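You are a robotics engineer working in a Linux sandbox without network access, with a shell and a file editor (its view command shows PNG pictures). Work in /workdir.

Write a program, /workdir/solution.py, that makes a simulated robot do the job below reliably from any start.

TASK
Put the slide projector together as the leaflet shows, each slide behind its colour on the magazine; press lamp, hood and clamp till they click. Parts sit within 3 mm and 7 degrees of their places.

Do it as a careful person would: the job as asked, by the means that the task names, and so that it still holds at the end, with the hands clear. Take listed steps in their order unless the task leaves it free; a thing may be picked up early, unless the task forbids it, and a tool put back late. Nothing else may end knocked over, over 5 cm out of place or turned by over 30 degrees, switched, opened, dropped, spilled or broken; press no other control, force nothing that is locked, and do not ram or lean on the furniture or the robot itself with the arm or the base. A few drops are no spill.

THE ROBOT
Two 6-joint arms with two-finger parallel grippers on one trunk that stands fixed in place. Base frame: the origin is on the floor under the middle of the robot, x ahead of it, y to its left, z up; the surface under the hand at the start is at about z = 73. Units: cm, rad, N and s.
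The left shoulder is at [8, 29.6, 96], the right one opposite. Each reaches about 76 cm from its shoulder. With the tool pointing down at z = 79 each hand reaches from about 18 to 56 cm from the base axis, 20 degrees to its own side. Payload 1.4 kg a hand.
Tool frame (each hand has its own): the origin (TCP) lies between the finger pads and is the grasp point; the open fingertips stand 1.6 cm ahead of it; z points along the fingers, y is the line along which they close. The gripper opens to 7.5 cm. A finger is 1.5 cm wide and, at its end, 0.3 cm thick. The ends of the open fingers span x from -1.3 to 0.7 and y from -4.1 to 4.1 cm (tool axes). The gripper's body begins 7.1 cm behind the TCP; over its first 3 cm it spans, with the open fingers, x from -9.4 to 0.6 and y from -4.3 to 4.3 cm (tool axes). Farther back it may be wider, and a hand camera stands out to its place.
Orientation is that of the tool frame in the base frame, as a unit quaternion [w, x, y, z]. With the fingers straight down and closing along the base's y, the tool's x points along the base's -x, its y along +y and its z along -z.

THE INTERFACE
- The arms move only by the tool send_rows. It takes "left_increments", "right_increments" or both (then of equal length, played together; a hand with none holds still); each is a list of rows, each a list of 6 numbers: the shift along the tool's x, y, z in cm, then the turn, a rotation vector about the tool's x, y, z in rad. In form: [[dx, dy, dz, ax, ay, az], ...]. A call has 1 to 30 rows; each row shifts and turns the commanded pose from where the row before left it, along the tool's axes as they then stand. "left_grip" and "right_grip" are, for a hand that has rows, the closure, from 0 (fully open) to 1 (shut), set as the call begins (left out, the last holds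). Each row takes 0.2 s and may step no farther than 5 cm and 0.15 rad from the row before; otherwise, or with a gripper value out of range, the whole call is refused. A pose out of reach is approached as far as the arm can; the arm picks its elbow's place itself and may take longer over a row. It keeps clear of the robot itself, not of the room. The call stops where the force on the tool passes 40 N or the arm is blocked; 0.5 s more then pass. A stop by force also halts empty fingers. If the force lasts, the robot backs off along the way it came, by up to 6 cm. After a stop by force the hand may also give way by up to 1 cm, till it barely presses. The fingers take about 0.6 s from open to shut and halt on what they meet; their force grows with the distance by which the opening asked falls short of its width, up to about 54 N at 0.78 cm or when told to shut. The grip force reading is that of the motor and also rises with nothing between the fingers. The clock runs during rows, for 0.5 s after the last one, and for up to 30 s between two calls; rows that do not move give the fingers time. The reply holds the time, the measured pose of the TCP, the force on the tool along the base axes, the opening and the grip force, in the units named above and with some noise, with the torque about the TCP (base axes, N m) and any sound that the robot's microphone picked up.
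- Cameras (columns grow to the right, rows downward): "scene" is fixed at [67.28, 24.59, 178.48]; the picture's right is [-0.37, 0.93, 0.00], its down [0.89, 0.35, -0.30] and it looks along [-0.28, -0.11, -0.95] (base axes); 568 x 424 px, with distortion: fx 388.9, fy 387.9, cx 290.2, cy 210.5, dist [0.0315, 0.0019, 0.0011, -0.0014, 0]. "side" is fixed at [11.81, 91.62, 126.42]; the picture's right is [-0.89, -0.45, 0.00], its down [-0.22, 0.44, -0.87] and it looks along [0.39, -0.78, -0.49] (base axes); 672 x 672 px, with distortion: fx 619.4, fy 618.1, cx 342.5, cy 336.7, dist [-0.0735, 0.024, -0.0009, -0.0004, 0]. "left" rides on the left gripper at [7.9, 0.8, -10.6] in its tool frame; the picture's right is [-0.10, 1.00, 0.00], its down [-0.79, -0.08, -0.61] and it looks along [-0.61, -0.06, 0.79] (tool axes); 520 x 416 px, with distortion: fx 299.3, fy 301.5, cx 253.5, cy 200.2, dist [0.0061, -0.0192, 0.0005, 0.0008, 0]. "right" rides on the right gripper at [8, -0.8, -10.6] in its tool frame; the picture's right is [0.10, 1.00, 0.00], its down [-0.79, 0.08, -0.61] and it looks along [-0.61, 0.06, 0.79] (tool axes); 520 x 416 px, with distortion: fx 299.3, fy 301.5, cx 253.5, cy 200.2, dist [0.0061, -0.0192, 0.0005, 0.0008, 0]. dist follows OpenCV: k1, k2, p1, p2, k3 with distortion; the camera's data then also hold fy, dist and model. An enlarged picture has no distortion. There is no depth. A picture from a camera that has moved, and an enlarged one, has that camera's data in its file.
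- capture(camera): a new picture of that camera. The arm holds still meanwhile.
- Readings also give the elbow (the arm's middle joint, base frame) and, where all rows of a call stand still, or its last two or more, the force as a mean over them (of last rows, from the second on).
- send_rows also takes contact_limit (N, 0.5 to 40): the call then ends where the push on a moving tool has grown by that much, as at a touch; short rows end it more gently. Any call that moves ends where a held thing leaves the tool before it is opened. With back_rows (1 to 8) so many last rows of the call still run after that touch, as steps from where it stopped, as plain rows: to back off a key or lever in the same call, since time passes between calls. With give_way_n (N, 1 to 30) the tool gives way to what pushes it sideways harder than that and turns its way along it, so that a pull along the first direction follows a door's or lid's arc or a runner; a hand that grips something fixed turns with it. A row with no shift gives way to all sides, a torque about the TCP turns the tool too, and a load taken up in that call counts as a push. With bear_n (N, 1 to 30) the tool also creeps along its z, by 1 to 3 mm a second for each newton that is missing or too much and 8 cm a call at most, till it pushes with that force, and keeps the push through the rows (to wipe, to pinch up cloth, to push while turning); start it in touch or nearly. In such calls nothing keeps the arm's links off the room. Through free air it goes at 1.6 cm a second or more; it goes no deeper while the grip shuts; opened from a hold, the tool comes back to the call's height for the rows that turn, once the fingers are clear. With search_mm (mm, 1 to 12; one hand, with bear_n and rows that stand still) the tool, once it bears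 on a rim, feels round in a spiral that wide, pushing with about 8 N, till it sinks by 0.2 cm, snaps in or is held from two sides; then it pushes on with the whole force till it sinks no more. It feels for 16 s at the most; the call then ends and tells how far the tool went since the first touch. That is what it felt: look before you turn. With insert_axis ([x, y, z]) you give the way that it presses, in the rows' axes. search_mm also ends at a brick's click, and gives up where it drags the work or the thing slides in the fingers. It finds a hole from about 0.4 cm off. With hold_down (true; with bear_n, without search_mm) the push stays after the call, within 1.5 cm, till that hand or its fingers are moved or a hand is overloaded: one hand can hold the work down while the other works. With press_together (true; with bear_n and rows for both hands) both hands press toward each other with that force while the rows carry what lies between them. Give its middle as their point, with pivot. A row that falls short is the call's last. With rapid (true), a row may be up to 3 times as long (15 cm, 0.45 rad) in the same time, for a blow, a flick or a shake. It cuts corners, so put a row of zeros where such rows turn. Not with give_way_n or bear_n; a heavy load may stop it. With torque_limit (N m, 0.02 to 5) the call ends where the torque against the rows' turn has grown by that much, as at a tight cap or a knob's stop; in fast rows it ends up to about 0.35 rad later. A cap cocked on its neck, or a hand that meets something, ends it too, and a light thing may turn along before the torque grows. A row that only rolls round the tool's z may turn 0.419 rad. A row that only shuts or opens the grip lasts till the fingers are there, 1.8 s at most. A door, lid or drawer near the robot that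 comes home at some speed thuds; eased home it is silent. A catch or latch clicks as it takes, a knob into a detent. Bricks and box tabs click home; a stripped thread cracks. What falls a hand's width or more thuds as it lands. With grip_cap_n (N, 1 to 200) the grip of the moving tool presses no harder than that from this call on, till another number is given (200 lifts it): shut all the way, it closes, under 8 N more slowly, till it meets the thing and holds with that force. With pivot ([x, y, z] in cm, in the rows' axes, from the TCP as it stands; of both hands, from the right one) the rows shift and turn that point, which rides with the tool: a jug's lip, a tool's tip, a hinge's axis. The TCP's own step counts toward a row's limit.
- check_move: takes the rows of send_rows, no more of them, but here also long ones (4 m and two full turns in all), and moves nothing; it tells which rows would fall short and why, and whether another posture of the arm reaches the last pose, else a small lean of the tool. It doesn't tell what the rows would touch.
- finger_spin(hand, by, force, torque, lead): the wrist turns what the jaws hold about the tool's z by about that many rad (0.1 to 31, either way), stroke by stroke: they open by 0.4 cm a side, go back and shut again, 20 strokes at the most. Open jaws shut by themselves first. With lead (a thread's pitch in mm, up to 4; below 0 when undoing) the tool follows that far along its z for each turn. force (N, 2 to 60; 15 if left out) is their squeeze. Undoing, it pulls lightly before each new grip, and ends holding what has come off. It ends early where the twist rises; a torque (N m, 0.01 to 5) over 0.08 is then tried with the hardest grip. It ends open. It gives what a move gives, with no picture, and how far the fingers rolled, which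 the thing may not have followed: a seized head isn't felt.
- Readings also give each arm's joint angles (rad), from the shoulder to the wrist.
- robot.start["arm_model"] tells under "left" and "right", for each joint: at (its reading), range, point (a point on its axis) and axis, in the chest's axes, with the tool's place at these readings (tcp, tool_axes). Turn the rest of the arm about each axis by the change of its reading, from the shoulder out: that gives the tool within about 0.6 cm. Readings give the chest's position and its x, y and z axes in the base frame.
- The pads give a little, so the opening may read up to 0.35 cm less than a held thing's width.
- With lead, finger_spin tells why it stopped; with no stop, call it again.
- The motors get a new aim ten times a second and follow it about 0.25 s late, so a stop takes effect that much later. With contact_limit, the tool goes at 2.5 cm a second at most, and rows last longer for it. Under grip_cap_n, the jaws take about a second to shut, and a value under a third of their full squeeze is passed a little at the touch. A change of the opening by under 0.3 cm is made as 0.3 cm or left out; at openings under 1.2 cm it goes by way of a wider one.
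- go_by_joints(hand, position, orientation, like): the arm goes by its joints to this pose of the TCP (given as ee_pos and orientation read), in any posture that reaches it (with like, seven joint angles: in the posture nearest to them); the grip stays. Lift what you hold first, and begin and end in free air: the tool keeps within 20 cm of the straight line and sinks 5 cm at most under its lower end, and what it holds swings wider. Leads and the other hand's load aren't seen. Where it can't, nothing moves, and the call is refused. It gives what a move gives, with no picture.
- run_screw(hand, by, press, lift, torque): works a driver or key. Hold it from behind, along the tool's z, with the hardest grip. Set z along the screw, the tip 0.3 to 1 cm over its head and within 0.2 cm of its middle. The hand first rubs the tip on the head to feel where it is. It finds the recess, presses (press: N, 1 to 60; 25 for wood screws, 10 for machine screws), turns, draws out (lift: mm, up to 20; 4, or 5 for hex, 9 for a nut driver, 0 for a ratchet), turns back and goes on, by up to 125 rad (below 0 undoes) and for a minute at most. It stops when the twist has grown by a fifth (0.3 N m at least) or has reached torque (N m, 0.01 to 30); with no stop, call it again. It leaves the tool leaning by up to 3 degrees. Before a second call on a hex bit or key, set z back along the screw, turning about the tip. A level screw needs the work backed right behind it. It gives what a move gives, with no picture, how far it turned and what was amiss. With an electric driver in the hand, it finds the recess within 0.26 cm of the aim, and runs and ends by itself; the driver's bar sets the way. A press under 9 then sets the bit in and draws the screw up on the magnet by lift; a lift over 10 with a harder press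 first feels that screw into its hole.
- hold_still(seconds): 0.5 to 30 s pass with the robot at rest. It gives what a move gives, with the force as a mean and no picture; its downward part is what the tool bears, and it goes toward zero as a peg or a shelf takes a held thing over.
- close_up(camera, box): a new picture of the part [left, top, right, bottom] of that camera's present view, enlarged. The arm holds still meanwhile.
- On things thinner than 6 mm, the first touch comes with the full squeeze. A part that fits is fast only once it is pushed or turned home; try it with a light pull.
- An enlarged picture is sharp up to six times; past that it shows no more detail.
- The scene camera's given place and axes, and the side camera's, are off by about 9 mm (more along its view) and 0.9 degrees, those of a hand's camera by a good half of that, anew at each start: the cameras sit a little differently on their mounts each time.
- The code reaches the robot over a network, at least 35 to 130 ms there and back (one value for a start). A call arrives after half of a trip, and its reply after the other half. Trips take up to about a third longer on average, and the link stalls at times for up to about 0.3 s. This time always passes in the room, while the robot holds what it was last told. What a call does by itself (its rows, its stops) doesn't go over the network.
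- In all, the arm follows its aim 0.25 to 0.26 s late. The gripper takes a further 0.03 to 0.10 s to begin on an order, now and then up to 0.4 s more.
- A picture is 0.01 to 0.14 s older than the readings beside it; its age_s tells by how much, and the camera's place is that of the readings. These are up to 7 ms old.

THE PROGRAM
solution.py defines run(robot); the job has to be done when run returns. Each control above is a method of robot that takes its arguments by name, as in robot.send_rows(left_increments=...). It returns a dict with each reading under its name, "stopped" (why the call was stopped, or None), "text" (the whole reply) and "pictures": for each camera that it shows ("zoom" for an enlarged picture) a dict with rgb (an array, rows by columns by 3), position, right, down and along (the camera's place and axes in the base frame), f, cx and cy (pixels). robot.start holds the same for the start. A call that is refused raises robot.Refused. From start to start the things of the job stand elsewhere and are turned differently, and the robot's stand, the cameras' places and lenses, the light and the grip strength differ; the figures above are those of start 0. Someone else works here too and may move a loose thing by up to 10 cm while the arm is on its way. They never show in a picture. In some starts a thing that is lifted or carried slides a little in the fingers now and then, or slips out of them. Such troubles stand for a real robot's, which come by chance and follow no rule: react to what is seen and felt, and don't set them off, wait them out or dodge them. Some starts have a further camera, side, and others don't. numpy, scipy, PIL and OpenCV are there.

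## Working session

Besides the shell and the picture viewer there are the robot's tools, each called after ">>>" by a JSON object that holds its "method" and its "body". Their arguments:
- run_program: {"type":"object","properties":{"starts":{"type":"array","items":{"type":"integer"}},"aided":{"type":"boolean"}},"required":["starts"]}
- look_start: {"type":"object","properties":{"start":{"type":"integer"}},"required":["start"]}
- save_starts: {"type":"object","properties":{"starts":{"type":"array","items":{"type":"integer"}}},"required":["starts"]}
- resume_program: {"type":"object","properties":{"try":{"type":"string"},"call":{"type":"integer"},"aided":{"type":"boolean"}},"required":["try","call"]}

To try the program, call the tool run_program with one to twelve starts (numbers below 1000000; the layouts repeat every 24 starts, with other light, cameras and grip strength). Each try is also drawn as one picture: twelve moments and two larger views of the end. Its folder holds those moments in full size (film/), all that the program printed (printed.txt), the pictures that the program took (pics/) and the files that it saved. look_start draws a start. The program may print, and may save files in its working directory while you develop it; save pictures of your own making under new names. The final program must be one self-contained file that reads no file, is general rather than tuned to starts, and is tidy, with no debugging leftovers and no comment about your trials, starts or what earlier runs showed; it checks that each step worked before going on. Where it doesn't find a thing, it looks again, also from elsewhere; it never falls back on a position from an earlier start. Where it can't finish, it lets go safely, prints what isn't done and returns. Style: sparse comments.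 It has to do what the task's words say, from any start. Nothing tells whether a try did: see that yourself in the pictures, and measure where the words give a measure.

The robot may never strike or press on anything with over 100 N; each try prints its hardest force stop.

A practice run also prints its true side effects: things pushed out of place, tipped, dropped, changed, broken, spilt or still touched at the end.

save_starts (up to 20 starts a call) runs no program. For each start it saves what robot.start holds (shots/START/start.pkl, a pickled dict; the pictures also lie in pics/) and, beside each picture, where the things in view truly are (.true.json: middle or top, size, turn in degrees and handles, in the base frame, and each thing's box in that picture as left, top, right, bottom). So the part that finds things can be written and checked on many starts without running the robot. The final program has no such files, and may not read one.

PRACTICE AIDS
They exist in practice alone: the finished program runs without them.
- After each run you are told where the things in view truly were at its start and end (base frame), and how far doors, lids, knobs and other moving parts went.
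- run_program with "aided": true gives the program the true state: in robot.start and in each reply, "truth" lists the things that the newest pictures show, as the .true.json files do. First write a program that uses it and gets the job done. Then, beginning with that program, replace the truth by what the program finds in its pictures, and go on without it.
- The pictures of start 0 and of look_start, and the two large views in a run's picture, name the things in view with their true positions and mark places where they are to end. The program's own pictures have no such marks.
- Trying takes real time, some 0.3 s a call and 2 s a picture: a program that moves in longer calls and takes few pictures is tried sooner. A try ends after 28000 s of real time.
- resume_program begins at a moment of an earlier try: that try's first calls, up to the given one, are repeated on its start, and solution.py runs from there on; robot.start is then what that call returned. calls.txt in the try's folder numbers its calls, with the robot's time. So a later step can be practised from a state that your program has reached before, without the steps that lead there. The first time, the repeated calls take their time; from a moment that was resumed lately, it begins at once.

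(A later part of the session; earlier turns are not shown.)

```bash
cd /workdir && cat src/world.py src/debug.py build.sh lib.py
```

```text
class Filter:
    """One Kalman filter for the errors of the arms and cameras and for the poses of all that stands free."""

    def __init__(self):
        self.cov, self.blocks = np.zeros((0, 0)), {}

    def reset(self, owner, cov):
        if owner not in self.blocks:
            self.blocks[owner] = slice(len(self.cov), len(self.cov) + len(cov))
            self.cov = np.pad(self.cov, (0, len(cov)))
        k = self.blocks[owner]
        self.cov[k], self.cov[:, k] = 0, 0
        self.cov[k, k] = cov

    def loosen(self, owner, cov, keep=1.0):
        k = self.blocks[owner]
        self.cov[k] *= np.reshape(keep, (-1, 1))
        self.cov[:, k] *= keep
        self.cov[k, k] += cov

    def rows(self, terms):
        H = np.zeros((6, len(self.cov)))
        for owner, J in terms:
            H[:, self.blocks[owner]] += J
        return H

    def doubt(self, terms):
        H = self.rows(terms)
        return H @ self.cov @ H.T

    def tie(self, owner, terms, cov):
        """Lets an owner's error be the given sum of other errors, plus some of its own."""
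        self.reset(owner, cov)
        H, k = self.rows(terms), self.blocks[owner]
        across = H @ self.cov
        self.cov[k] += across
        self.cov[:, k] += across.T
        self.cov[k, k] += across @ H.T

    def update(self, terms, info, vector, noise):
        H = self.rows(terms)
        gain = self.cov @ H.T @ np.linalg.inv(np.eye(6) + info @ (H @ self.cov @ H.T + noise))
        self.cov -= gain @ info @ H @ self.cov
        self.cov = (self.cov + self.cov.T) / 2
        step = gain @ vector
        for owner, k in self.blocks.items():
            owner.nudge(step[k])


def both(T):
    return np.kron(np.eye(2), T[:3, :3])


class Place:
    """An estimated pose, free or riding on a parent."""

    def __init__(self, local, parent=None):
        self.local, self.parent = local, parent

    @property
    def pose(self):
        return self.parent.pose @ self.local if self.parent else self.local

    def nudge(self, delta):
        self.local = moved(self.local, delta)

    def terms(self, point):
        """How each estimated error moves a point that rides on this place."""
        own = carry(self.pose[:3, 3], point)
        return [(self, own @ both(self.parent.pose)), *self.parent.terms(point)] if self.parent else [(self, own)]


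class Thing(Place):
    def __init__(self, name, pose):
        super().__init__(pose)
        self.name, self.kind = name, name.rstrip(' 12')
        self.model = MODELS[self.kind]

    @property
    def centre(self):
        return apply(self.pose, self.model.centre)


def pose_of(picture):
    return frame(Rot.from_matrix(np.stack([picture[k] for k in ('right', 'down', 'along')], 1)).as_matrix(), picture['position'])


class Arm:
    """Where a hand truly is, from its readings and the estimated errors of its joints and its mounting."""

    DOUBT = np.concatenate([np.full(6, 0.04), np.full(3, 0.5), np.full(3, 0.014), np.full(6, 0.005), np.full(6, 0.003)]) ** 2
    MASSES = np.array([0, 0.7, 0.7, 0.4, 0.4, 0.7]) * 0.098

    def __init__(self, side, start):
        self.side, self.kin = side, Kinematics(start['arm_model'][side], np.array(start['chest position']))
        self.error = np.zeros(len(self.DOUBT))
        self.set(self.take(start))
        picture = start['pictures'][side]
        self.lens = {k: picture[k] for k in ('f', 'cx', 'cy')} | {'size': np.array(picture['rgb'].shape[1::-1])}
        self.mount = inv(self.read) @ pose_of(picture)
        self.camera = Place(self.mount, self)

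    def take(self, reply):
        w, x, y, z = reply[self.side + '_orientation']
        self.opening, self.squeeze = reply[self.side + '_opening'], reply[self.side + '_grasp_force']
        self.force = np.array(reply[self.side + '_wrist_force'])
        return frame(Rot.from_quat([x, y, z, w]).as_matrix(), reply[self.side + '_ee_pos'])

    def set(self, read):
        self.read, self.q = read, self.kin.solve(read)[0]
        self.nudge(0)

    def axes(self, q):
        """The joints' axes, points on them, and the torque of the arm's weight on each."""
        links = [np.eye(4), *self.kin.chain(q)]
        axes = np.array([T[:3, :3] @ a for T, a in zip(links, self.kin.axis)])
        points = np.array([apply(T, p) for T, p in zip(links, self.kin.point)])
        weights = np.array([apply(T, p) for T, p in zip(links[1:], self.kin.point[[1, 2, 3, 4, 5, 5]])])
        torque = [np.cross(weights[j:] - points[j], -EZ).T @ self.MASSES[j:] @ axes[j] for j in range(6)]
        return axes, points, np.array(torque)

    def offsets(self, q):
        return self.error[:6] + self.error[12:18] * self.axes(q)[2] + self.error[18:]

    def nudge(self, delta):
        self.error = self.error + delta
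        self.stand = moved(shift(self.kin.base), self.error[6:12]) @ shift(-self.kin.base)
        self.pose = self.stand @ self.kin.forward(self.q + self.offsets(self.q)) @ inv(self.kin.forward(self.q)) @ self.read

    def terms(self, point):
        axes, points, torque = self.axes(self.q + self.error[:6])
        J = np.vstack([np.cross(axes, point - points).T, axes.T])
        return [(self, np.hstack([J, carry(self.kin.base, point), J * torque, J]))]

    def solve(self, T):
        """Joint readings for true poses, the reach left over and the distance from the joint stops."""
        q, spare, _ = self.kin.solve(inv(self.stand) @ T)
        q = q - self.error[:6]
        return q, spare, np.minimum(q - self.kin.range[:, 0], self.kin.range[:, 1] - q).min(-1)

    def true(self, q):
        return self.stand @ self.kin.forward(q + self.error[:6])

    def reading(self, T):
        q = self.solve(T)[0]
        return self.kin.forward(q + self.error[:6] - self.offsets(q))


FLAT = spread([0, 0, 0.03], [0.1, 0.1, 0])
BLUR = spread(0.02, 0.1)


class World:
    """What is known about the arms, the cameras and the things on the table."""

    def __init__(self, start):
        self.filter, self.things = Filter(), {}
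        self.arms = [Arm(side, start) for side in ('left', 'right')]
        for arm in self.arms:
            self.filter.reset(arm, np.diag(arm.DOUBT))
            self.filter.reset(arm.camera, spread(0.45, 0.4))
        self.overhead = Place(pose_of(start['pictures']['scene']))
        A = both(self.overhead.pose)
        self.filter.reset(self.overhead, A @ spread([0.4, 0.4, 1.3], 0.6) @ A.T)
        self.outline = np.zeros((0, 3))

    def __getitem__(self, name):
        return self.things[name]

    def scene(self, without=(), hands=False):
        out = [(t.model, t.pose) for t in self.things.values() if t not in without]
        return out + [(finger_model(round(arm.opening, 2)), arm.pose) for arm in self.arms if hands]

    def follow(self, arm, read):
        """Takes a new reading; the play in the joints is drawn anew as they turn."""
        before = arm.q
        arm.set(read)
        keep = np.ones(len(arm.DOUBT))
        keep[18:] = np.exp(-(np.abs(arm.q - before) + 0.3 * np.abs(arm.q - before).max()) / 0.3)
        self.filter.loosen(arm, np.diag(arm.DOUBT * (1 - keep ** 2)), keep)
        arm.nudge(arm.error * (keep - 1))

    def level(self, P):
        trays = [t for t in self.things.values() if 'tray' in t.name]
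        return TOP + BOARD * any((np.abs(apply(inv(t.pose), P)[:2]) < [10.7, 15]).all() for t in trays)

    def seen_from(self, camera, place):
        point = place.pose[:3, 3]
        return place.terms(point) + [(owner, -J) for owner, J in camera.terms(point)]

    def absorb(self, view, camera, place, result, noise=BLUR):
        """Takes a fit into the filter; it must have been made with the camera's present pose."""
        seen, cov = inv(camera.pose) @ result.pose, self.filter.cov
        for _ in range(1 + 2 * (np.abs(difference(result.pose, place.pose)).max() > 0.5)):
            self.filter.cov = cov.copy()
            vector = result.info @ difference(camera.pose @ seen, place.pose) + result.pull
            self.filter.update(self.seen_from(camera, place), result.info, vector, noise)
        view.pose = camera.pose

    def measure(self, view, camera, thing, extra=0, without=()):
        """Fits a thing near where it is believed to be."""
        cov = 2.5 * self.filter.doubt(self.seen_from(camera, thing)) + spread(0.08, 0.4) + extra
        return fit(view, thing.model, thing.pose, cov, self.scene([thing, *without], hands=True))

    def upset(self, thing):
        """How a thing may have moved unseen: slid in the fingers, been pushed along the table, or knocked."""
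        if isinstance(thing.parent, Arm):
            point, cov = np.array([0, 0, 0.7]), spread([0.5, 0.03, 0.5], [1.5, 10, 1.5])
        else:
            point = apply(thing.local, thing.model.centre)
            cov = spread([3, 3, 0.01], [0.05, 0.05, 10]) if thing.model.radius > 10 else spread([0.8, 0.8, 0.4], 12)
        lever = carry(point, thing.local[:3, 3])
        return lever @ cov @ lever.T

    def confirm(self, view, camera, thing, suspect=False):
        """Measures a thing, also farther off where it fits badly or is suspect, and learns from a good fit."""
        result = self.measure(view, camera, thing)
        if result.count > 40 and not result.good:
            cov = 2.5 * self.filter.doubt(self.seen_from(camera, thing)) + spread(0.08, 0.4)
            again = fit(view, thing.model, thing.pose, cov, self.scene([thing], True), start=result.pose)
            result = max(result, again, key=lambda f: f.merit)
        if suspect or (result.count > 150 and not result.good and thing.parent is None):
            wide, A = self.upset(thing), both(thing.parent.pose) if thing.parent else np.eye(6)
            other = self.measure(view, camera, thing, A @ wide @ A.T)
            if other.good and other.support > result.support + (0.05 if result.good else -0.02):
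                self.filter.loosen(thing, wide)
                result = other
        if result.good:
            self.absorb(view, camera, thing, result)
        return result

    def observe(self, view, camera, focus=None):
        """Learns from all that a view shows, the large things first; returns the fit of the thing in focus."""
        loose = [t for t in self.things.values() if t is not focus and t.name != 'leaflet' and (t.parent is None or t.model.radius > 5)]
        near = [t for t in loose if view.depth(t.centre) > 3 and view.holds(view.project(t.centre), -t.model.radius * view.f / view.depth(t.centre))]
        counts = {t: len(Edges(view, t.model, t.pose, self.scene([t], True), 8).index) for t in near}
        for thing in sorted(near, key=lambda t: -counts[t] * t.model.radius ** 0.5):
            if counts[thing] >= 20:
                self.confirm(view, camera, thing)
        return self.confirm(view, camera, focus, True) if focus else None

    def put(self, name, pose, cov, parent=None):
        thing = self.things.setdefault(name, Thing(name, pose))
        thing.parent, thing.local = parent, inv(parent.pose) @ pose if parent else pose
        A = both(inv(parent.pose)) if parent else np.eye(6)
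        self.filter.reset(thing, A @ cov @ A.T)
        return thing

    def hand_over(self, thing, parent, cov):
        """Lets a thing ride on another parent, or on none, from where it now is."""
        pose = thing.pose
        terms = thing.terms(pose[:3, 3]) + [(o, -J) for o, J in (parent.terms(pose[:3, 3]) if parent else [])]
        A = both(inv(parent.pose)) if parent else np.eye(6)
        own = sum(J for o, J in terms if o is thing)
        cov = cov + self.filter.doubt([(thing, own)])
        self.filter.tie(thing, [(o, A @ J) for o, J in terms if o is not thing], A @ cov @ A.T)
        thing.parent, thing.local = parent, inv(parent.pose) @ pose if parent else pose

    def adopt(self, view, camera, name, result):
        """Starts a thing anew from a fit; large things lie flat on the table."""
        T, model = result.pose, MODELS[name.rstrip(' 12')]
        if model.radius > 10:
            flat = frame(rot(EZ, np.arctan2(T[1, 0], T[0, 0])), T[:3, 3] + (T[:3, 3] - view.eye) * (TOP - T[2, 3]) / (T[2, 3] - view.eye[2]))
            thing = self.put(name, flat, FLAT + spread([5, 5, 0], [0, 0, 10]))
        else:
            lever = carry(apply(T, model.centre), T[:3, 3])
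            thing = self.put(name, T, lever @ spread([3, 3, 0.35], [5, 5, 15]) @ lever.T)
        self.absorb(view, camera, thing, result, BLUR if model.radius > 10 and name != 'leaflet' else 9 * BLUR + spread(0.3, 1) * (name == 'leaflet'))
        return thing

    def take_stock(self, survey):
        """Finds all that stands on the table; what the picture doesn't bear out is left out."""
        view, near = survey.view, lambda P: 15 < P[0] < 105 and abs(P[1]) < 80

        def keep(name, result, least=0.3):
            if result.merit > least:
                thing = self.adopt(view, self.overhead, name, result)
                if 'tray' not in name:
                    survey.take(thing.model, thing.pose)

        self.things.clear()
        keep('projector', survey.find('projector', self.scene(), allowed=near, count=2))
        first = survey.find('board', self.scene(), allowed=near).pose
        second = survey.find('board', self.scene(), allowed=lambda P: near(P) and np.linalg.norm(P - first[:3, 3]) > 25).pose
        ways = [[T, T @ turn(EZ, np.pi)] for T in (first, second)]
        holder = lambda T, x: T @ shift(x, HOLDER_Y, BOARD + 2.5)
        colours = lambda T: np.array([[survey.agreement(MODELS[c], holder(T, x)) for c in LABELS] for x, _ in SLIDE_HOLDERS])
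        k, slides = max(((k, T) for k in (0, 1) for T in ways[k]), key=lambda way: colours(way[1]).max(1).sum())
        optics = max(ways[1 - k], key=lambda T: sum(survey.check(name, holder(T, x), spread(0.2, 2), self.scene()).merit
                                                    for name, x in (('mirror', -7.5), ('filter', 7.5))))
        boards = {'slide tray': inv(view.pose) @ slides, 'optics tray': inv(view.pose) @ optics}
        for name, T in boards.items():
            keep(name, survey.check(name, view.pose @ T, spread([0.3, 0.3, 0.7], 1), self.scene()))
        held = []
        if 'optics tray' in self.things:
            held += [(name, holder(self['optics tray'].pose, x)) for name, x in (('mirror', -7.5), ('filter', 7.5))]
        if 'slide tray' in self.things:
            T = self['slide tray'].pose
            held += [(LABELS[c], holder(T, SLIDE_HOLDERS[h][0])) for h, c in zip(*linear_sum_assignment(-colours(T)))]
        around = self.scene()
        if 'slide tray' in self.things:
            T = self['slide tray'].pose @ shift(LENS_REST[0] + LENS_OFFSET, LENS_REST[1], 3.31)
            if survey.check('lens', T, spread(0.08, 1), around).merit > 0.5:
                held.append(('lens', T))
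        for name, T in held:
            result = survey.check(name, T, spread(0.08, 1), around + [(MODELS[n], P) for n, P in held if n != name])
            if result.merit > 0.15:
                tray = self['optics tray' if name in ('mirror', 'filter') else 'slide tray']
                survey.take(self.put(name, T, spread([0.06, 0.06, 0.03], [1.5, 1.5, 1]), tray).model, T)
        keep('leaflet', survey.find('leaflet', self.scene(), allowed=near, count=2))
        for name in ('hood', 'magazine', 'lens', 'clamp', 'lamp', 'condenser 1', 'condenser 2', 'mirror', 'filter', *LABELS):
            if name not in self.things:
                keep(name, survey.find(name.rstrip(' 12'), self.scene(), self.level, near, 4))
        self.outline = view.on_level(survey.outline, TOP)


# ---- development only ----
import pickle, time, traceback
np.set_printoptions(precision=2, suppress=True, linewidth=200)

_print, OUT, TAIL = print, open('trace.txt', 'w'), []
def print(*a, **k):
    _print(*a, **k, file=OUT, flush=True)
    text = ' '.join(map(str, a))
    if not text.startswith(' ') and text: TAIL.append(text[-200:].replace('\n', ' | '))

class Logged:
    def __init__(self, robot):
        self.robot, self.start, self.Refused, self.n, self.last = robot, robot.start, robot.Refused, 0, robot.start
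        self.add('start', {}, robot.start)
    def add(self, name, args, r):
        d = {k: v for k, v in r.items() if k != 'pictures'}
        d['pictures'] = {c: {k: v for k, v in p.items() if k != 'rgb'} for c, p in r.get('pictures', {}).items()}
        if type(self.robot).__name__ != 'Replay':
            with open('log.pkl', 'ab') as f:
                pickle.dump((name, args, d), f)
    def __getattr__(self, name):
        def call(**k):
            self.n += 1
            r = getattr(self.robot, name)(**k)
            self.add(name, k, r); self.last = r
            if name == 'send_rows':
                h = 'left' if 'left_increments' in k else 'right'
                extra = [l[:230] for l in r['text'].split('\n') if not l.startswith(('left_', 'right_', 'clock', 'chest', 'left joints allow', 'right joints allow'))]
                print(f"    #{self.n} t={r['clock']} {h[0]} n={len(k[h + '_increments'])} {r[h + '_ee_pos']} F{r[h + '_wrist_force']} op={r[h + '_opening']}/{r[h + '_grasp_force']}", r['stopped'] or '', *extra)
            return r
        return call

def traced(cls, name, show):
    plain = getattr(cls, name)
    def wrapper(self, *a, **k):
        text = show(self, None, *a, **k)
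        if text: print(text)
        out = plain(self, *a, **k)
        return out
    setattr(cls, name, wrapper)

_confirm = World.confirm
def confirm(self, view, camera, thing, suspect=False):
    before, rel = thing.local, inv(camera.pose) @ thing.pose
    r = _confirm(self, view, camera, thing, suspect)
    d = difference(inv(camera.pose) @ thing.pose, rel)
    print(f"{'  *' if suspect else '   '}{thing.name[:9]}{'' if r.good else '!!'} {r.support:.2f}/{r.count}/c{r.cost:.0f} d={np.linalg.norm(d[:3]):.2f},{np.degrees(np.linalg.norm(d[3:])):.1f}", end='\n' if suspect else ';')
    return r
World.confirm = confirm
_observe = World.observe
def observe(self, view, camera, focus=None):
    print(f'    @{LOG.n} {camera.parent.side[0] if camera.parent else "top"}', end='')
    r = _observe(self, view, camera, focus)
    if not focus: print()
    with open('views.pkl', 'ab') as f:
        pickle.dump((LOG.n, view.pose, {n: t.pose for n, t in self.things.items()}, [(a.pose, a.opening) for a in self.arms]), f)
    return r
World.observe = observe
_plan = plan_moves
def plan_moves(world, thing, goal, favour=None):
    t = time.process_time(); m = _plan(world, thing, goal, favour)
    tilt = lambda st: np.degrees(np.arccos(-st.tool(m.a, m.g)[0][2, 2]))
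    print(f"  plan {thing.name} {'LR'[m.a]} g={m.g} w={m.first.grasps.widths[m.g]} cost={m.cost:.2f} tilts {tilt(m.first):.0f}>{tilt(m.second):.0f}", '' if m.second is goal else f'via {m.second.poses[0][:3, 3]}', f'{time.process_time() - t:.1f}s')
    return m
for _n in ('approach', 'pick', 'let_go', 'press', 'post_witness', 'set_in'):
    traced(Job, _n, lambda self, _, *a, _n=_n, **k: f'  {_n}')
traced(Job, 'fit_part', lambda self, _, name, *a, **k: f'== {name} (call {LOG.n})')

def run(robot):
    global LOG
    LOG = Logged(robot)
    try:
        Job(LOG).run()
    except Exception:
        print(traceback.format_exc())
    print('cpu', time.process_time())
    OUT.close()
    _print(*TAIL[-4:], sep='\n')
#!/bin/bash
# build.sh [dev|final] [extra file]
cd /workdir
cat src/kin.py src/shape.py src/models.py src/see.py src/find.py src/world.py src/plan.py src/act.py src/job.py > build.py
[ "$1" != final ] && cat src/debug.py $2 >> build.py
python -c "import ast;ast.parse(open('/workdir/build.py').read())" && cp build.py solution.py && wc -l solution.py
from dev import *
for _f in ('shape', 'models', 'see', 'find', 'world', 'plan', 'act', 'job'):
    exec(compile(open(f'/workdir/src/{_f}.py').read(), f'/workdir/src/{_f}.py', 'exec'))
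def getview(path, T=None):
    p = loadpic(path); return View(p, camT(p) if T is None else T)
def draw(view, items, others=(), s=1.5, gamma=.7, flip=False, spacing=2.5, label=''):
    im = cv2.resize((255 * (view.rgb[:, :, ::-1] / 255.) ** gamma).astype(np.uint8), None, fx=s, fy=s, interpolation=cv2.INTER_CUBIC)
    for k, (m, T) in enumerate(items):
        e = Edges(view, m, T, list(others) + [x for j, x in enumerate(items) if j != k], spacing, 6000, 1.0)
        uv = ((e.place(view, T)[1] + .5) * s - .5).round().astype(int)
        im[uv[:, 1], uv[:, 0]] = np.where(e.weight[:, None] > .5, [(0, 0, 255), (255, 0, 255), (255, 255, 0)][k % 3], (0, 255, 255))
    if flip: im = im[::-1, ::-1].copy()
    cv2.putText(im, label, (3, 12), 0, .45, (0, 255, 255), 1)
    return im
def camcov(view, T, s=1., a=3.):
    tcp = view.eye + 13 * view.pose[:3, 2]; A = carry(tcp, T[:3, 3]); return A @ spread(s, a) @ A.T
def Y(d): return turn(EZ, np.radians(d))
def rundir(s): return f'/workdir/runs/{"009" if s < 12 else "010"}_start{s}'
def mosaic(s):
    d = rundir(s) + '/pics/'
    wide = loadpic(d + '004_scene') if os.path.exists(d + '004_scene.png') else loadpic(sorted(glob.glob(d + '*_scene.png'))[1])
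    tiles = [p for p in map(loadpic, sorted(glob.glob(d + '*_zoom.png'))) if p['position'][2] > 130]
    return View(stitch(wide, tiles), camT(wide))
def truth(s): return loadlog(rundir(s))[0][2]['truth']
def tpose(r,h):
    q=r[h+'_orientation']; return frame(Rot.from_quat([q[1],q[2],q[3],q[0]]).as_matrix(),r[h+'_ee_pos'])
def startof(s): return pickle.load(open(f'/workdir/shots/{s}/start.pkl','rb'))
```

```bash
cd /workdir && cat src/plan.py; cat t4.py; cat dev.py
```

```text
def hand_points():
    """Points on the hand: place at zero opening, the side of the finger they move with, and the room they need."""
    out = []
    for z in [*np.arange(1.55, -3, -0.38), *np.arange(-3.5, -7, -0.9)]:
        back, thick = np.interp(-z, [-1.55, 5.3], [-0.6, -9.4]), np.interp(-z, [-1.55, 1.1, 5.3], [0.3, 0.8, 2.4])
        for x in np.linspace(0.7, back, int((0.7 - back) / (0.4 if z > -3 else 1.0)) + 2):
            room = 0.13 + 0.06 * max(-z, 0)
            out += [(x, s * y, z, s, room) for s in SIGNS for y in (max(-0.03 * z, 0), thick)]
    out += [(x, y, z, 0, 0.7) for x in np.linspace(-9.4, 0.7, 6) for y in np.linspace(-4.3, 4.3, 6) for z in (-7.1, -9)]
    out += [(x - 4.4, y, z, 0, 0.9) for z, r in ((-11, 3.2), (-13.5, 3.2), (-16, 4), (-18.5, 4.2), (-21, 4.2), (-25, 4)) for x, y in circle(r, n=10)]
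    out += [(x, 0, -12.4, 0, 1.2) for x in (0, 2, 4, 6)] + [(-9.3, y, -11, 0, 0.7) for y in (-1.6, 1.6)]
    out += [(8.7 + x, y, -12.1 + z, 0, 0.6) for x, z in circle(1.5, n=4) for y in (-1.8, 0, 1.8)]
    out = np.array(out)
    return out[:, :3], out[:, 3], out[:, 4]


HAND, FINGER_SIDE, ROOM = hand_points()
PAD = (FINGER_SIDE != 0) & (np.abs(HAND[:, 1]) < 0.06) & (HAND[:, 2] > -1.5)


def hand_at(opening):
    return HAND + np.outer(FINGER_SIDE * opening / 2, EY)


def clearance(T, points, room, scene, limit=1.5):
    """For each pose, the least distance from the table and from the things that its points keep beyond their room."""
    T = T.reshape(-1, 4, 4)
    least = ((T[:, 2, :3] @ points.T + T[:, 2, 3:] - TOP) - room).min(1)
    size = np.linalg.norm(points, axis=1).max()
    for model, pose in scene:
        local = inv(pose) @ T
        near = np.flatnonzero((least > -1) & (np.linalg.norm(local[:, :3, 3] - model.centre, axis=1) < size + model.radius + limit))
        for part in np.array_split(near, 1 + len(near) // 400) if len(near) else ():
            P = np.float32(points) @ np.float32(local[part, :3, :3].transpose(0, 2, 1)) + np.float32(local[part, None, :3, 3])
            i, j = np.nonzero((np.abs(P - model.centre) < model.high.max(0) - model.centre + limit).all(-1))
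            np.minimum.at(least, part[i], model.distance(P[i, j]) - room[j])
    return least


def raised(T, way):
    out = T.copy()
    out[..., :3, 3] += way
    return out


def way_out(T):
    """The direction in which open fingers leave a part: between straight up and straight back."""
    y, z = T[..., :3, 1], T[..., :3, 2]
    return unit(EZ - y * y[..., 2:] - z)


class Grasps:
    """The ways of holding one kind of part: tool poses in the part's frame, with width and cost."""

    def __init__(self, poses, widths, costs):
        self.poses, self.widths, self.costs = map(np.array, (poses, widths, costs))

    @classmethod
    def around(cls, model, families):
        poses, widths, costs = [], [], []
        for axis, width, anchors, cost in families:
            first = np.cross(axis, EZ if abs(axis[2]) < 0.5 else EX)
            zs = [rot(axis, a) @ first for a in np.radians(np.arange(0, 360, 7.5))]
            R = np.array([np.column_stack([np.cross(s * axis, z), s * axis, z]) for z in zs for s in SIGNS])
            T = np.array([frame(r, anchor - r @ [-0.2, 0, 0.75]) for anchor in anchors for r in R])
            gaps = model.distance(hand_at(width + 0.3) @ T[:, :3, :3].transpose(0, 2, 1) + T[:, None, :3, 3])
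            touch = np.minimum(*[(gaps[:, PAD & (FINGER_SIDE == s)] < 0.28).sum(1) for s in SIGNS])
            good = ((gaps - np.where(FINGER_SIDE, 0.05, ROOM)).min(1) > 0) & (touch >= 5)
            off = np.linalg.norm(T[:, :2, 3] - model.centre[:2], axis=1)
            poses.append(T[good])
            widths.append(np.full(good.sum(), width))
            costs.append((cost + 2.0 / np.maximum(touch, 1) + 0.04 * off)[good])
        return cls(*map(np.concatenate, (poses, widths, costs)))


def plate_grasps(thickness, inset, edge_cost):
    ring = [(0, y, z) for y in (-inset, 0, inset) for z in (-inset, 0, inset) if y or z]
    along = (-1.5, 0, 1.5)
    return [(EX, thickness, ring, 0), (EY, 5.0, [(0, 0, v) for v in along], edge_cost), (EZ, 5.0, [(0, v, 0) for v in along], edge_cost)]


def spins(axis, count):
    return [turn(axis, 2 * np.pi * k / count) for k in range(count)]


FAMILIES = {
    'lamp': [(EY, 2.2, [(0, 0, z) for z in (2.9, 3.6, 4.3)], 0)],
    'mirror': plate_grasps(0.6, 1.6, 0.6), 'filter': plate_grasps(0.4, 1.6, 0.6), 'condenser': plate_grasps(0.78, 2.0, 0),
    **{c: plate_grasps(0.3, 1.65, 1.5) for c in LABELS},
    'hood': [(EY, 2.9, [(x, 0, z) for x in (-3.6, -2, -0.5, 1, 2.2) for z in (7.7, 7.95)], 0)],
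    'lens': [(EY, 3.82, [(x, 0, z) for x in (-1, -0.5, 0, 0.4) for z in (0, 0.25)], 0), (EY, 4.36, [(2.7, 0, 0)], 0.5)],
    'clamp': [(EY, 5.38, [(x, 0, z) for x in (-0.5, 0, 0.5) for z in (1.6, 2.3, 2.9)], 0),
              *[(EY, 0.7, [(x, s * 2.34, z) for x in (-0.5, 0.5) for z in (0.9, 1.7)], 1) for s in SIGNS],
              (EZ, 0.64, [(x, y, 3.45) for x in (-0.5, 0.5) for y in (-1, 0, 1)], 1), (EX, 2.46, [(0, y, 3.1) for y in (-2.2, 0, 2.2)], 0.5)],
    'magazine': [(EY, 5.67, [(x, 0, 1.7) for x in (-4, -2, 0, 2, 4)], 0), (EX, 0.32, [(-5.5, y, 1.9) for y in (-0.6, 0.6)], 1.5)]}
SQUARE = [a @ b for a in spins(EX, 4) for b in spins(EZ, 2)]
ALIKE = {'lamp': spins(EZ, 36), 'lens': spins(EX, 36), 'mirror': spins(EX, 4), 'filter': SQUARE, 'condenser': SQUARE, 'clamp': spins(EZ, 2),
         'hood': [np.eye(4)], 'magazine': [np.eye(4)], **{c: spins(EZ, 2) for c in LABELS}}
ROUND = {'lamp': EZ, 'lens': EX}
STANDS = {'lamp': [turn(EY, np.pi / 2)], 'lens': [np.eye(4)], 'hood': [np.eye(4)], 'magazine': [np.eye(4)], 'condenser': spins(EX, 4),
          'mirror': spins(EX, 4), 'clamp': [np.eye(4), turn(EY, np.pi / 2), turn(EY, -np.pi / 2)]}
PICK_GAP, DROP_GAP, BACK_OFF = 0.45, 0.28, 5.0


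@lru_cache(None)
def grasps_of(kind):
    return Grasps.around(MODELS[kind], FAMILIES[kind])


def ease(arm, T, lift):
    """The cost of working at tool poses: infinite out of reach, least upright and well within it."""
    q, spare, free = arm.solve(T)
    cost = np.full(len(T), np.inf)
    k = np.flatnonzero((spare > 0.7) & (free > 0.06))
    for way in (lift * EZ, BACK_OFF * way_out(T[k])) if len(k) else ():
        _, more_spare, more_free = arm.solve(raised(T[k], way))
        spare[k], free[k] = np.minimum(spare[k], more_spare + 0.3), np.minimum(free[k], more_free + 0.02)
    wrist = T[:, :2, 3] + T[:, :2, :3] @ arm.kin.wrist - arm.kin.base[:2]
    k = (spare > 0.7) & (free > 0.06) & (wrist[:, 0] > 8) & (np.linalg.norm(wrist, axis=1) > 15)
    cost[k] = (np.maximum(1 - spare / 4, 0) ** 2 + np.maximum(1 - free / 0.25, 0) ** 2 + 2.0 * (1 + T[:, 2, 2]) ** 2 + 0.5 * (1 + T[:, 2, 2]))[k]
    return cost


class Station:
    """A pose of a part with the cost of each grasp there, by arm, taking the best of its like poses."""

    def __init__(self, kind, poses, lift, gap, extra=0.0, wider=0.0, grasps=None):
        self.grasps, self.model, self.poses, self.lift = grasps or grasps_of(kind), MODELS[kind], np.array(poses), lift
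        self.extra, self.gaps = np.broadcast_to(extra, len(poses)), gap + np.broadcast_to(wider, len(poses))

    def rate(self, arms, scene, wanted=None):
        grasps = self.grasps
        wanted = np.arange(len(grasps.poses)) if wanted is None else wanted
        T = (self.poses[:, None] @ grasps.poses[wanted]).reshape(-1, 4, 4)
        opening = np.minimum(grasps.widths[wanted] + 2 * self.gaps[:, None], 7.5).ravel()
        cost = np.full((len(arms), len(T)), np.inf)
        k = np.flatnonzero(T[:, 2, 2] < -0.35)
        cost[:, k] = [ease(arm, T[k], self.lift) for arm in arms] if len(k) else 0
        for width in np.unique(opening):
            k, least = np.flatnonzero((opening == width) & np.isfinite(cost).any(0)), NEAR
            for back, up in ((0, 0), (1.2, 0), (2.8, 0), (BACK_OFF, 0), (0, 2.5)):
                around = scene if up else [*scene, (self.model, self.poses[0])]
                least = np.minimum(least, clearance(raised(T[k], back * way_out(T[k]) + up * EZ), hand_at(width), ROOM, around))
                cost[:, k[least <= 0]] = np.inf
                k, least = k[least > 0], least[least > 0]
            cost[:, k] += 0.6 * np.maximum(1 - least / 0.2, 0)
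        cost = cost.reshape(len(arms), len(self.poses), -1) + self.extra[:, None]
        self.cost = np.full((len(arms), len(grasps.poses)), np.inf)
        self.best = np.zeros(self.cost.shape, int)
        self.cost[:, wanted], self.best[:, wanted] = cost.min(1), cost.argmin(1)
        return self

    def tool(self, a, g):
        k = self.best[a, g]
        return self.poses[k] @ self.grasps.poses[g], min(self.grasps.widths[g] + 2 * self.gaps[k], 7.5)


def start_station(thing):
    T, kind = thing.pose, thing.kind
    if kind in ROUND:
        level = np.cross(EZ, T[:3, :3] @ ROUND[kind])
        if np.linalg.norm(level) > 0.3:
            T = T @ frame(Rot.align_vectors([ROUND[kind], unit(level) @ T[:3, :3]], [ROUND[kind], EY])[0].as_matrix())
        return Station(kind, [T @ S for S in ALIKE[kind]], 3, PICK_GAP)
    if kind == 'hood':
        skew = np.radians([0, 15, -15, 30, -30, 45, -45, 55, -55])
        return Station(kind, [T @ turn(EZ, a) for a in skew], 3, PICK_GAP, 1.5 * (skew != 0) + 4 * skew ** 2, 3 * (skew != 0))
    return Station(kind, [T], 3, PICK_GAP)


def resting(kind, R, x, y, level):
    model = MODELS[kind]
    centre = R @ model.centre
    return frame(R, [x - centre[0], y - centre[1], level - (model.points @ R[2]).min()])


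def free_spots(world, thing, scene, count=8):
    """Level places, well inside the table or a tray, that are the farthest from everything."""
    size = np.linalg.norm(thing.model.high.max(0) - thing.model.centre) * 0.8
    ring = np.column_stack([circle(size + 0.5, n=12), np.zeros(12)])
    outline = np.float32(world.outline[:, :2])
    spots = [(x, y, level) for x in np.arange(27, 62, 2.0) for y in np.arange(-56, 70, 2.0) for level in [world.level([x, y, TOP])]
             if cv2.pointPolygonTest(outline, (x, y), True) > size + 3 and all(world.level(p) == level for p in ring + [x, y, TOP])]
    T, room = np.array([shift(p) for p in spots]), np.zeros(len(spots))
    for radius in [0.4 * size, *(size + np.arange(-1, 7))]:
        points = np.array([(x, y, z + 0.25 * max(radius - size, 0)) for x, y in circle(radius, n=int(4 * radius) + 4) for z in (0.7, 2.5)])
        free = clearance(T, points, np.full(len(points), 0.55), scene) > 0
        T, room = (T[free], room[free]) if radius <= size + 0.1 else (T, room + free * (room >= radius - size - 1.1))
    rank = room - 0.15 * np.min([np.abs(np.linalg.norm(T[:, :2, 3] - arm.kin.base[:2], axis=1) - 38) for arm in world.arms], 0)
    chosen = []
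    for P in T[np.argsort(-rank), :3, 3]:
        if len(chosen) < count and all(np.linalg.norm(P - Q) > 9 for Q in chosen):
            chosen.append(P)
    return chosen


class Move:
    """One pick and place: the arm, the grasp and the two stations."""

    def __init__(self, a, g, first, second, cost):
        self.a, self.g, self.first, self.second, self.cost = a, g, first, second, cost


def best_move(first, second, rest=0.0):
    cost = first.cost + second.cost + first.grasps.costs
    a, g = np.unravel_index(cost.argmin(), cost.shape)
    return Move(a, g, first, second, cost[a, g] + rest)


def shortlist(station, count=25):
    cost = station.cost + station.grasps.costs
    order = [k[np.isfinite(c[k])] for c in cost for k in [np.argsort(c)]]
    return np.unique(np.concatenate([k[np.unique((np.linspace(0, 1, count) ** 1.5 * (len(k) - 1)).astype(int))] for k in order if len(k)] + [[]])).astype(int)


REGRASP = 2.5


def plan_moves(world, thing, goal, favour=None):
    """The first move of the cheapest way to bring a part to its goal, at once or by putting it down in between."""
    arms, kind, scene = world.arms, thing.kind, world.scene([thing])
    start = start_station(thing).rate(arms, scene)
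    goal.rate(arms, scene)
    if favour:
        start.cost[favour.a, favour.g] -= 0.4
    best = best_move(start, goal)
    floor = (start.cost + start.grasps.costs).min() + (goal.cost + goal.grasps.costs).min() + REGRASP
    if best.cost <= floor or kind not in STANDS:
        return best
    wanted = np.union1d(shortlist(start), shortlist(goal))
    between, spots = [], free_spots(world, thing, scene)
    if not len(wanted) or not spots:
        return best
    for x, y, level in spots:
        for S in STANDS[kind]:
            for heading in spins(EZ, 18):
                T = resting(kind, (heading @ S)[:3, :3], x, y, level)
                between.append(Station(kind, [T], 3, PICK_GAP))
    T = np.array([s.poses[0] for s in between])[:, None] @ start.grasps.poses[wanted]
    low = clearance(T[:len(STANDS[kind]) * 18:18], HAND[::3], ROOM[::3] - 0.1, []).reshape(len(STANDS[kind]), -1) > 0
    rough = np.full((len(arms), *T.shape[:2]), np.inf)
    usable = (T[..., 2, 2] < -0.35) & np.tile(np.repeat(low, 18, 0), (len(between) // (18 * len(low)), 1))
    rough[:, usable] = [ease(arm, T[usable], 3) for arm in arms]
    rough += start.grasps.costs[wanted]
    bound = sum((rough + s.cost[:, None, wanted]).min((0, 2)) for s in (start, goal)) + REGRASP
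    for k in np.argsort(bound)[:60]:
        if bound[k] >= best.cost - 0.2:
            break
        middle = between[k].rate(arms, scene, wanted)
        move = best_move(start, middle, best_move(middle, goal).cost + REGRASP)
        best = move if move.cost < best.cost else best
    return best
from lib import *
import time
def world_of(s):
    D,out=pickle.load(open(f'v/det{s}.pkl','rb')); W=World(startof(s)); W.outline=out
    for n,T in D.items(): W.put(n,T,spread(.1,1))
    return W
def seats(W):
    P=W['projector'].pose; M=P@shift(*WELL,DECK); ax=lambda x:P@shift(x,AXIS_Y,AXIS_Z)
    return [('lamp',P@shift(SOCKET_X,AXIS_Y,3.2),4),('mirror',ax(-11),6),('condenser 1',ax(-5),6),('condenser 2',ax(-.6),6),('filter',ax(-2.8),6),('hood',P@shift(HOOD_X,AXIS_Y,DECK),7.5),
      ('lens',ax(CRADLE_X),4),('clamp',P@shift(CRADLE_X,AXIS_Y,5.2),4),('magazine',M,4)]+[(c,M@shift(1.5*(k-3),0,2.875),6) for k,c in enumerate(LABELS)]
def desc(st,a,g):
    T,o=st.tool(a,g); return f"{np.degrees(np.arccos(-T[2,2])):.0f}"
def runplan(W,only=None):
    line=''; tot=0
    for n,G,lift in seats(W):
        t=W[n]; goal=Station(t.kind,[G@S for S in ALIKE[t.kind]],lift,DROP_GAP)
        if n in LABELS[1:-1]: t.local=G; continue
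        m=plan_moves(W,t,goal); tot+=min(m.cost,20)
        if np.isfinite(m.cost): line+=f" {n[:4]}{'' if m.second is goal else '*'}{m.cost:.1f}"
        else: line+=f" {n[:4].upper()}:"+('s' if not np.isfinite(m.first.cost.min()) else '')+('g' if not np.isfinite(goal.cost.min()) else '')
        t.local=G
    return line,tot
if __name__=='__main__':
  for s in map(int,sys.argv[1:]):
    for X in ([None,42] if os.environ.get('BOTH') else [42]):
        t0=time.time(); W=world_of(s); P=W['projector']
        if X: P.local=shift(min(X-P.local[0,3],0),0,0)@P.local
        line,tot=runplan(W); print(s,X,line,f'{time.time()-t0:.0f}s')
import sys, json, pickle, glob, os
sys.path.insert(0, '/workdir/src')
import numpy as np, cv2
np.set_printoptions(precision=3, suppress=True, linewidth=170)
from kin import *
def loadpic(path):
    path = path.replace('.png', '')
    d = {k: np.array(v) if isinstance(v, list) else v for k, v in json.load(open(path + '.json')).items()}
    d['rgb'] = cv2.imread(path + '.png')[:, :, ::-1].copy()
    return d
def loadlog(run):
    out = []
    with open(run + '/log.pkl', 'rb') as f:
        while True:
            try: out.append(pickle.load(f))
            except EOFError: return out
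def camT(p): return frame(Rot.from_matrix(np.stack([p['right'], p['down'], p['along']], 1)).as_matrix(), p['position'])
def pproj(p, P, T=None):
    Q = apply(inv(camT(p) if T is None else T), P)
    return Q[..., :2] / Q[..., 2:] * p['f'] + [p['cx'], p['cy']]
def rect(p, F, u0, u1, v0, v1, s=50, T=None, gamma=.7, grid=1):
    U, V = np.meshgrid(np.arange(u0, u1, 1 / s), np.arange(v1, v0, -1 / s))
    px = pproj(p, apply(F, np.stack([U, V, 0 * U], -1)), T).astype(np.float32)
    im = cv2.remap(p['rgb'], px[..., 0], px[..., 1], cv2.INTER_CUBIC)[:, :, ::-1]
    im = (255 * (im / 255.) ** gamma).astype(np.uint8).copy()
    for u in np.arange(np.ceil(u0), u1, grid):
        for v in np.arange(np.ceil(v0), v1, grid):
            cv2.drawMarker(im, (int(round((u - u0) * s)), int(round((v1 - v) * s))), (0, 255, 255) if u and v else (0, 0, 255), cv2.MARKER_CROSS, 5)
        cv2.putText(im, '%d' % u, (int((u - u0) * s) - 5, 12), 0, .4, (255, 0, 255))
    for v in np.arange(np.ceil(v0), v1, grid): cv2.putText(im, '%d' % v, (2, int((v1 - v) * s) + 4), 0, .4, (255, 0, 255))
    return im
def tile(ims, cols):
    H = max(i.shape[0] for i in ims); W = max(i.shape[1] for i in ims)
    M = np.zeros((H * -(-len(ims) // cols), W * cols, 3), np.uint8)
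    for k, i in enumerate(ims): M[k // cols * H:k // cols * H + i.shape[0], k % cols * W:k % cols * W + i.shape[1]] = i
    return M
```

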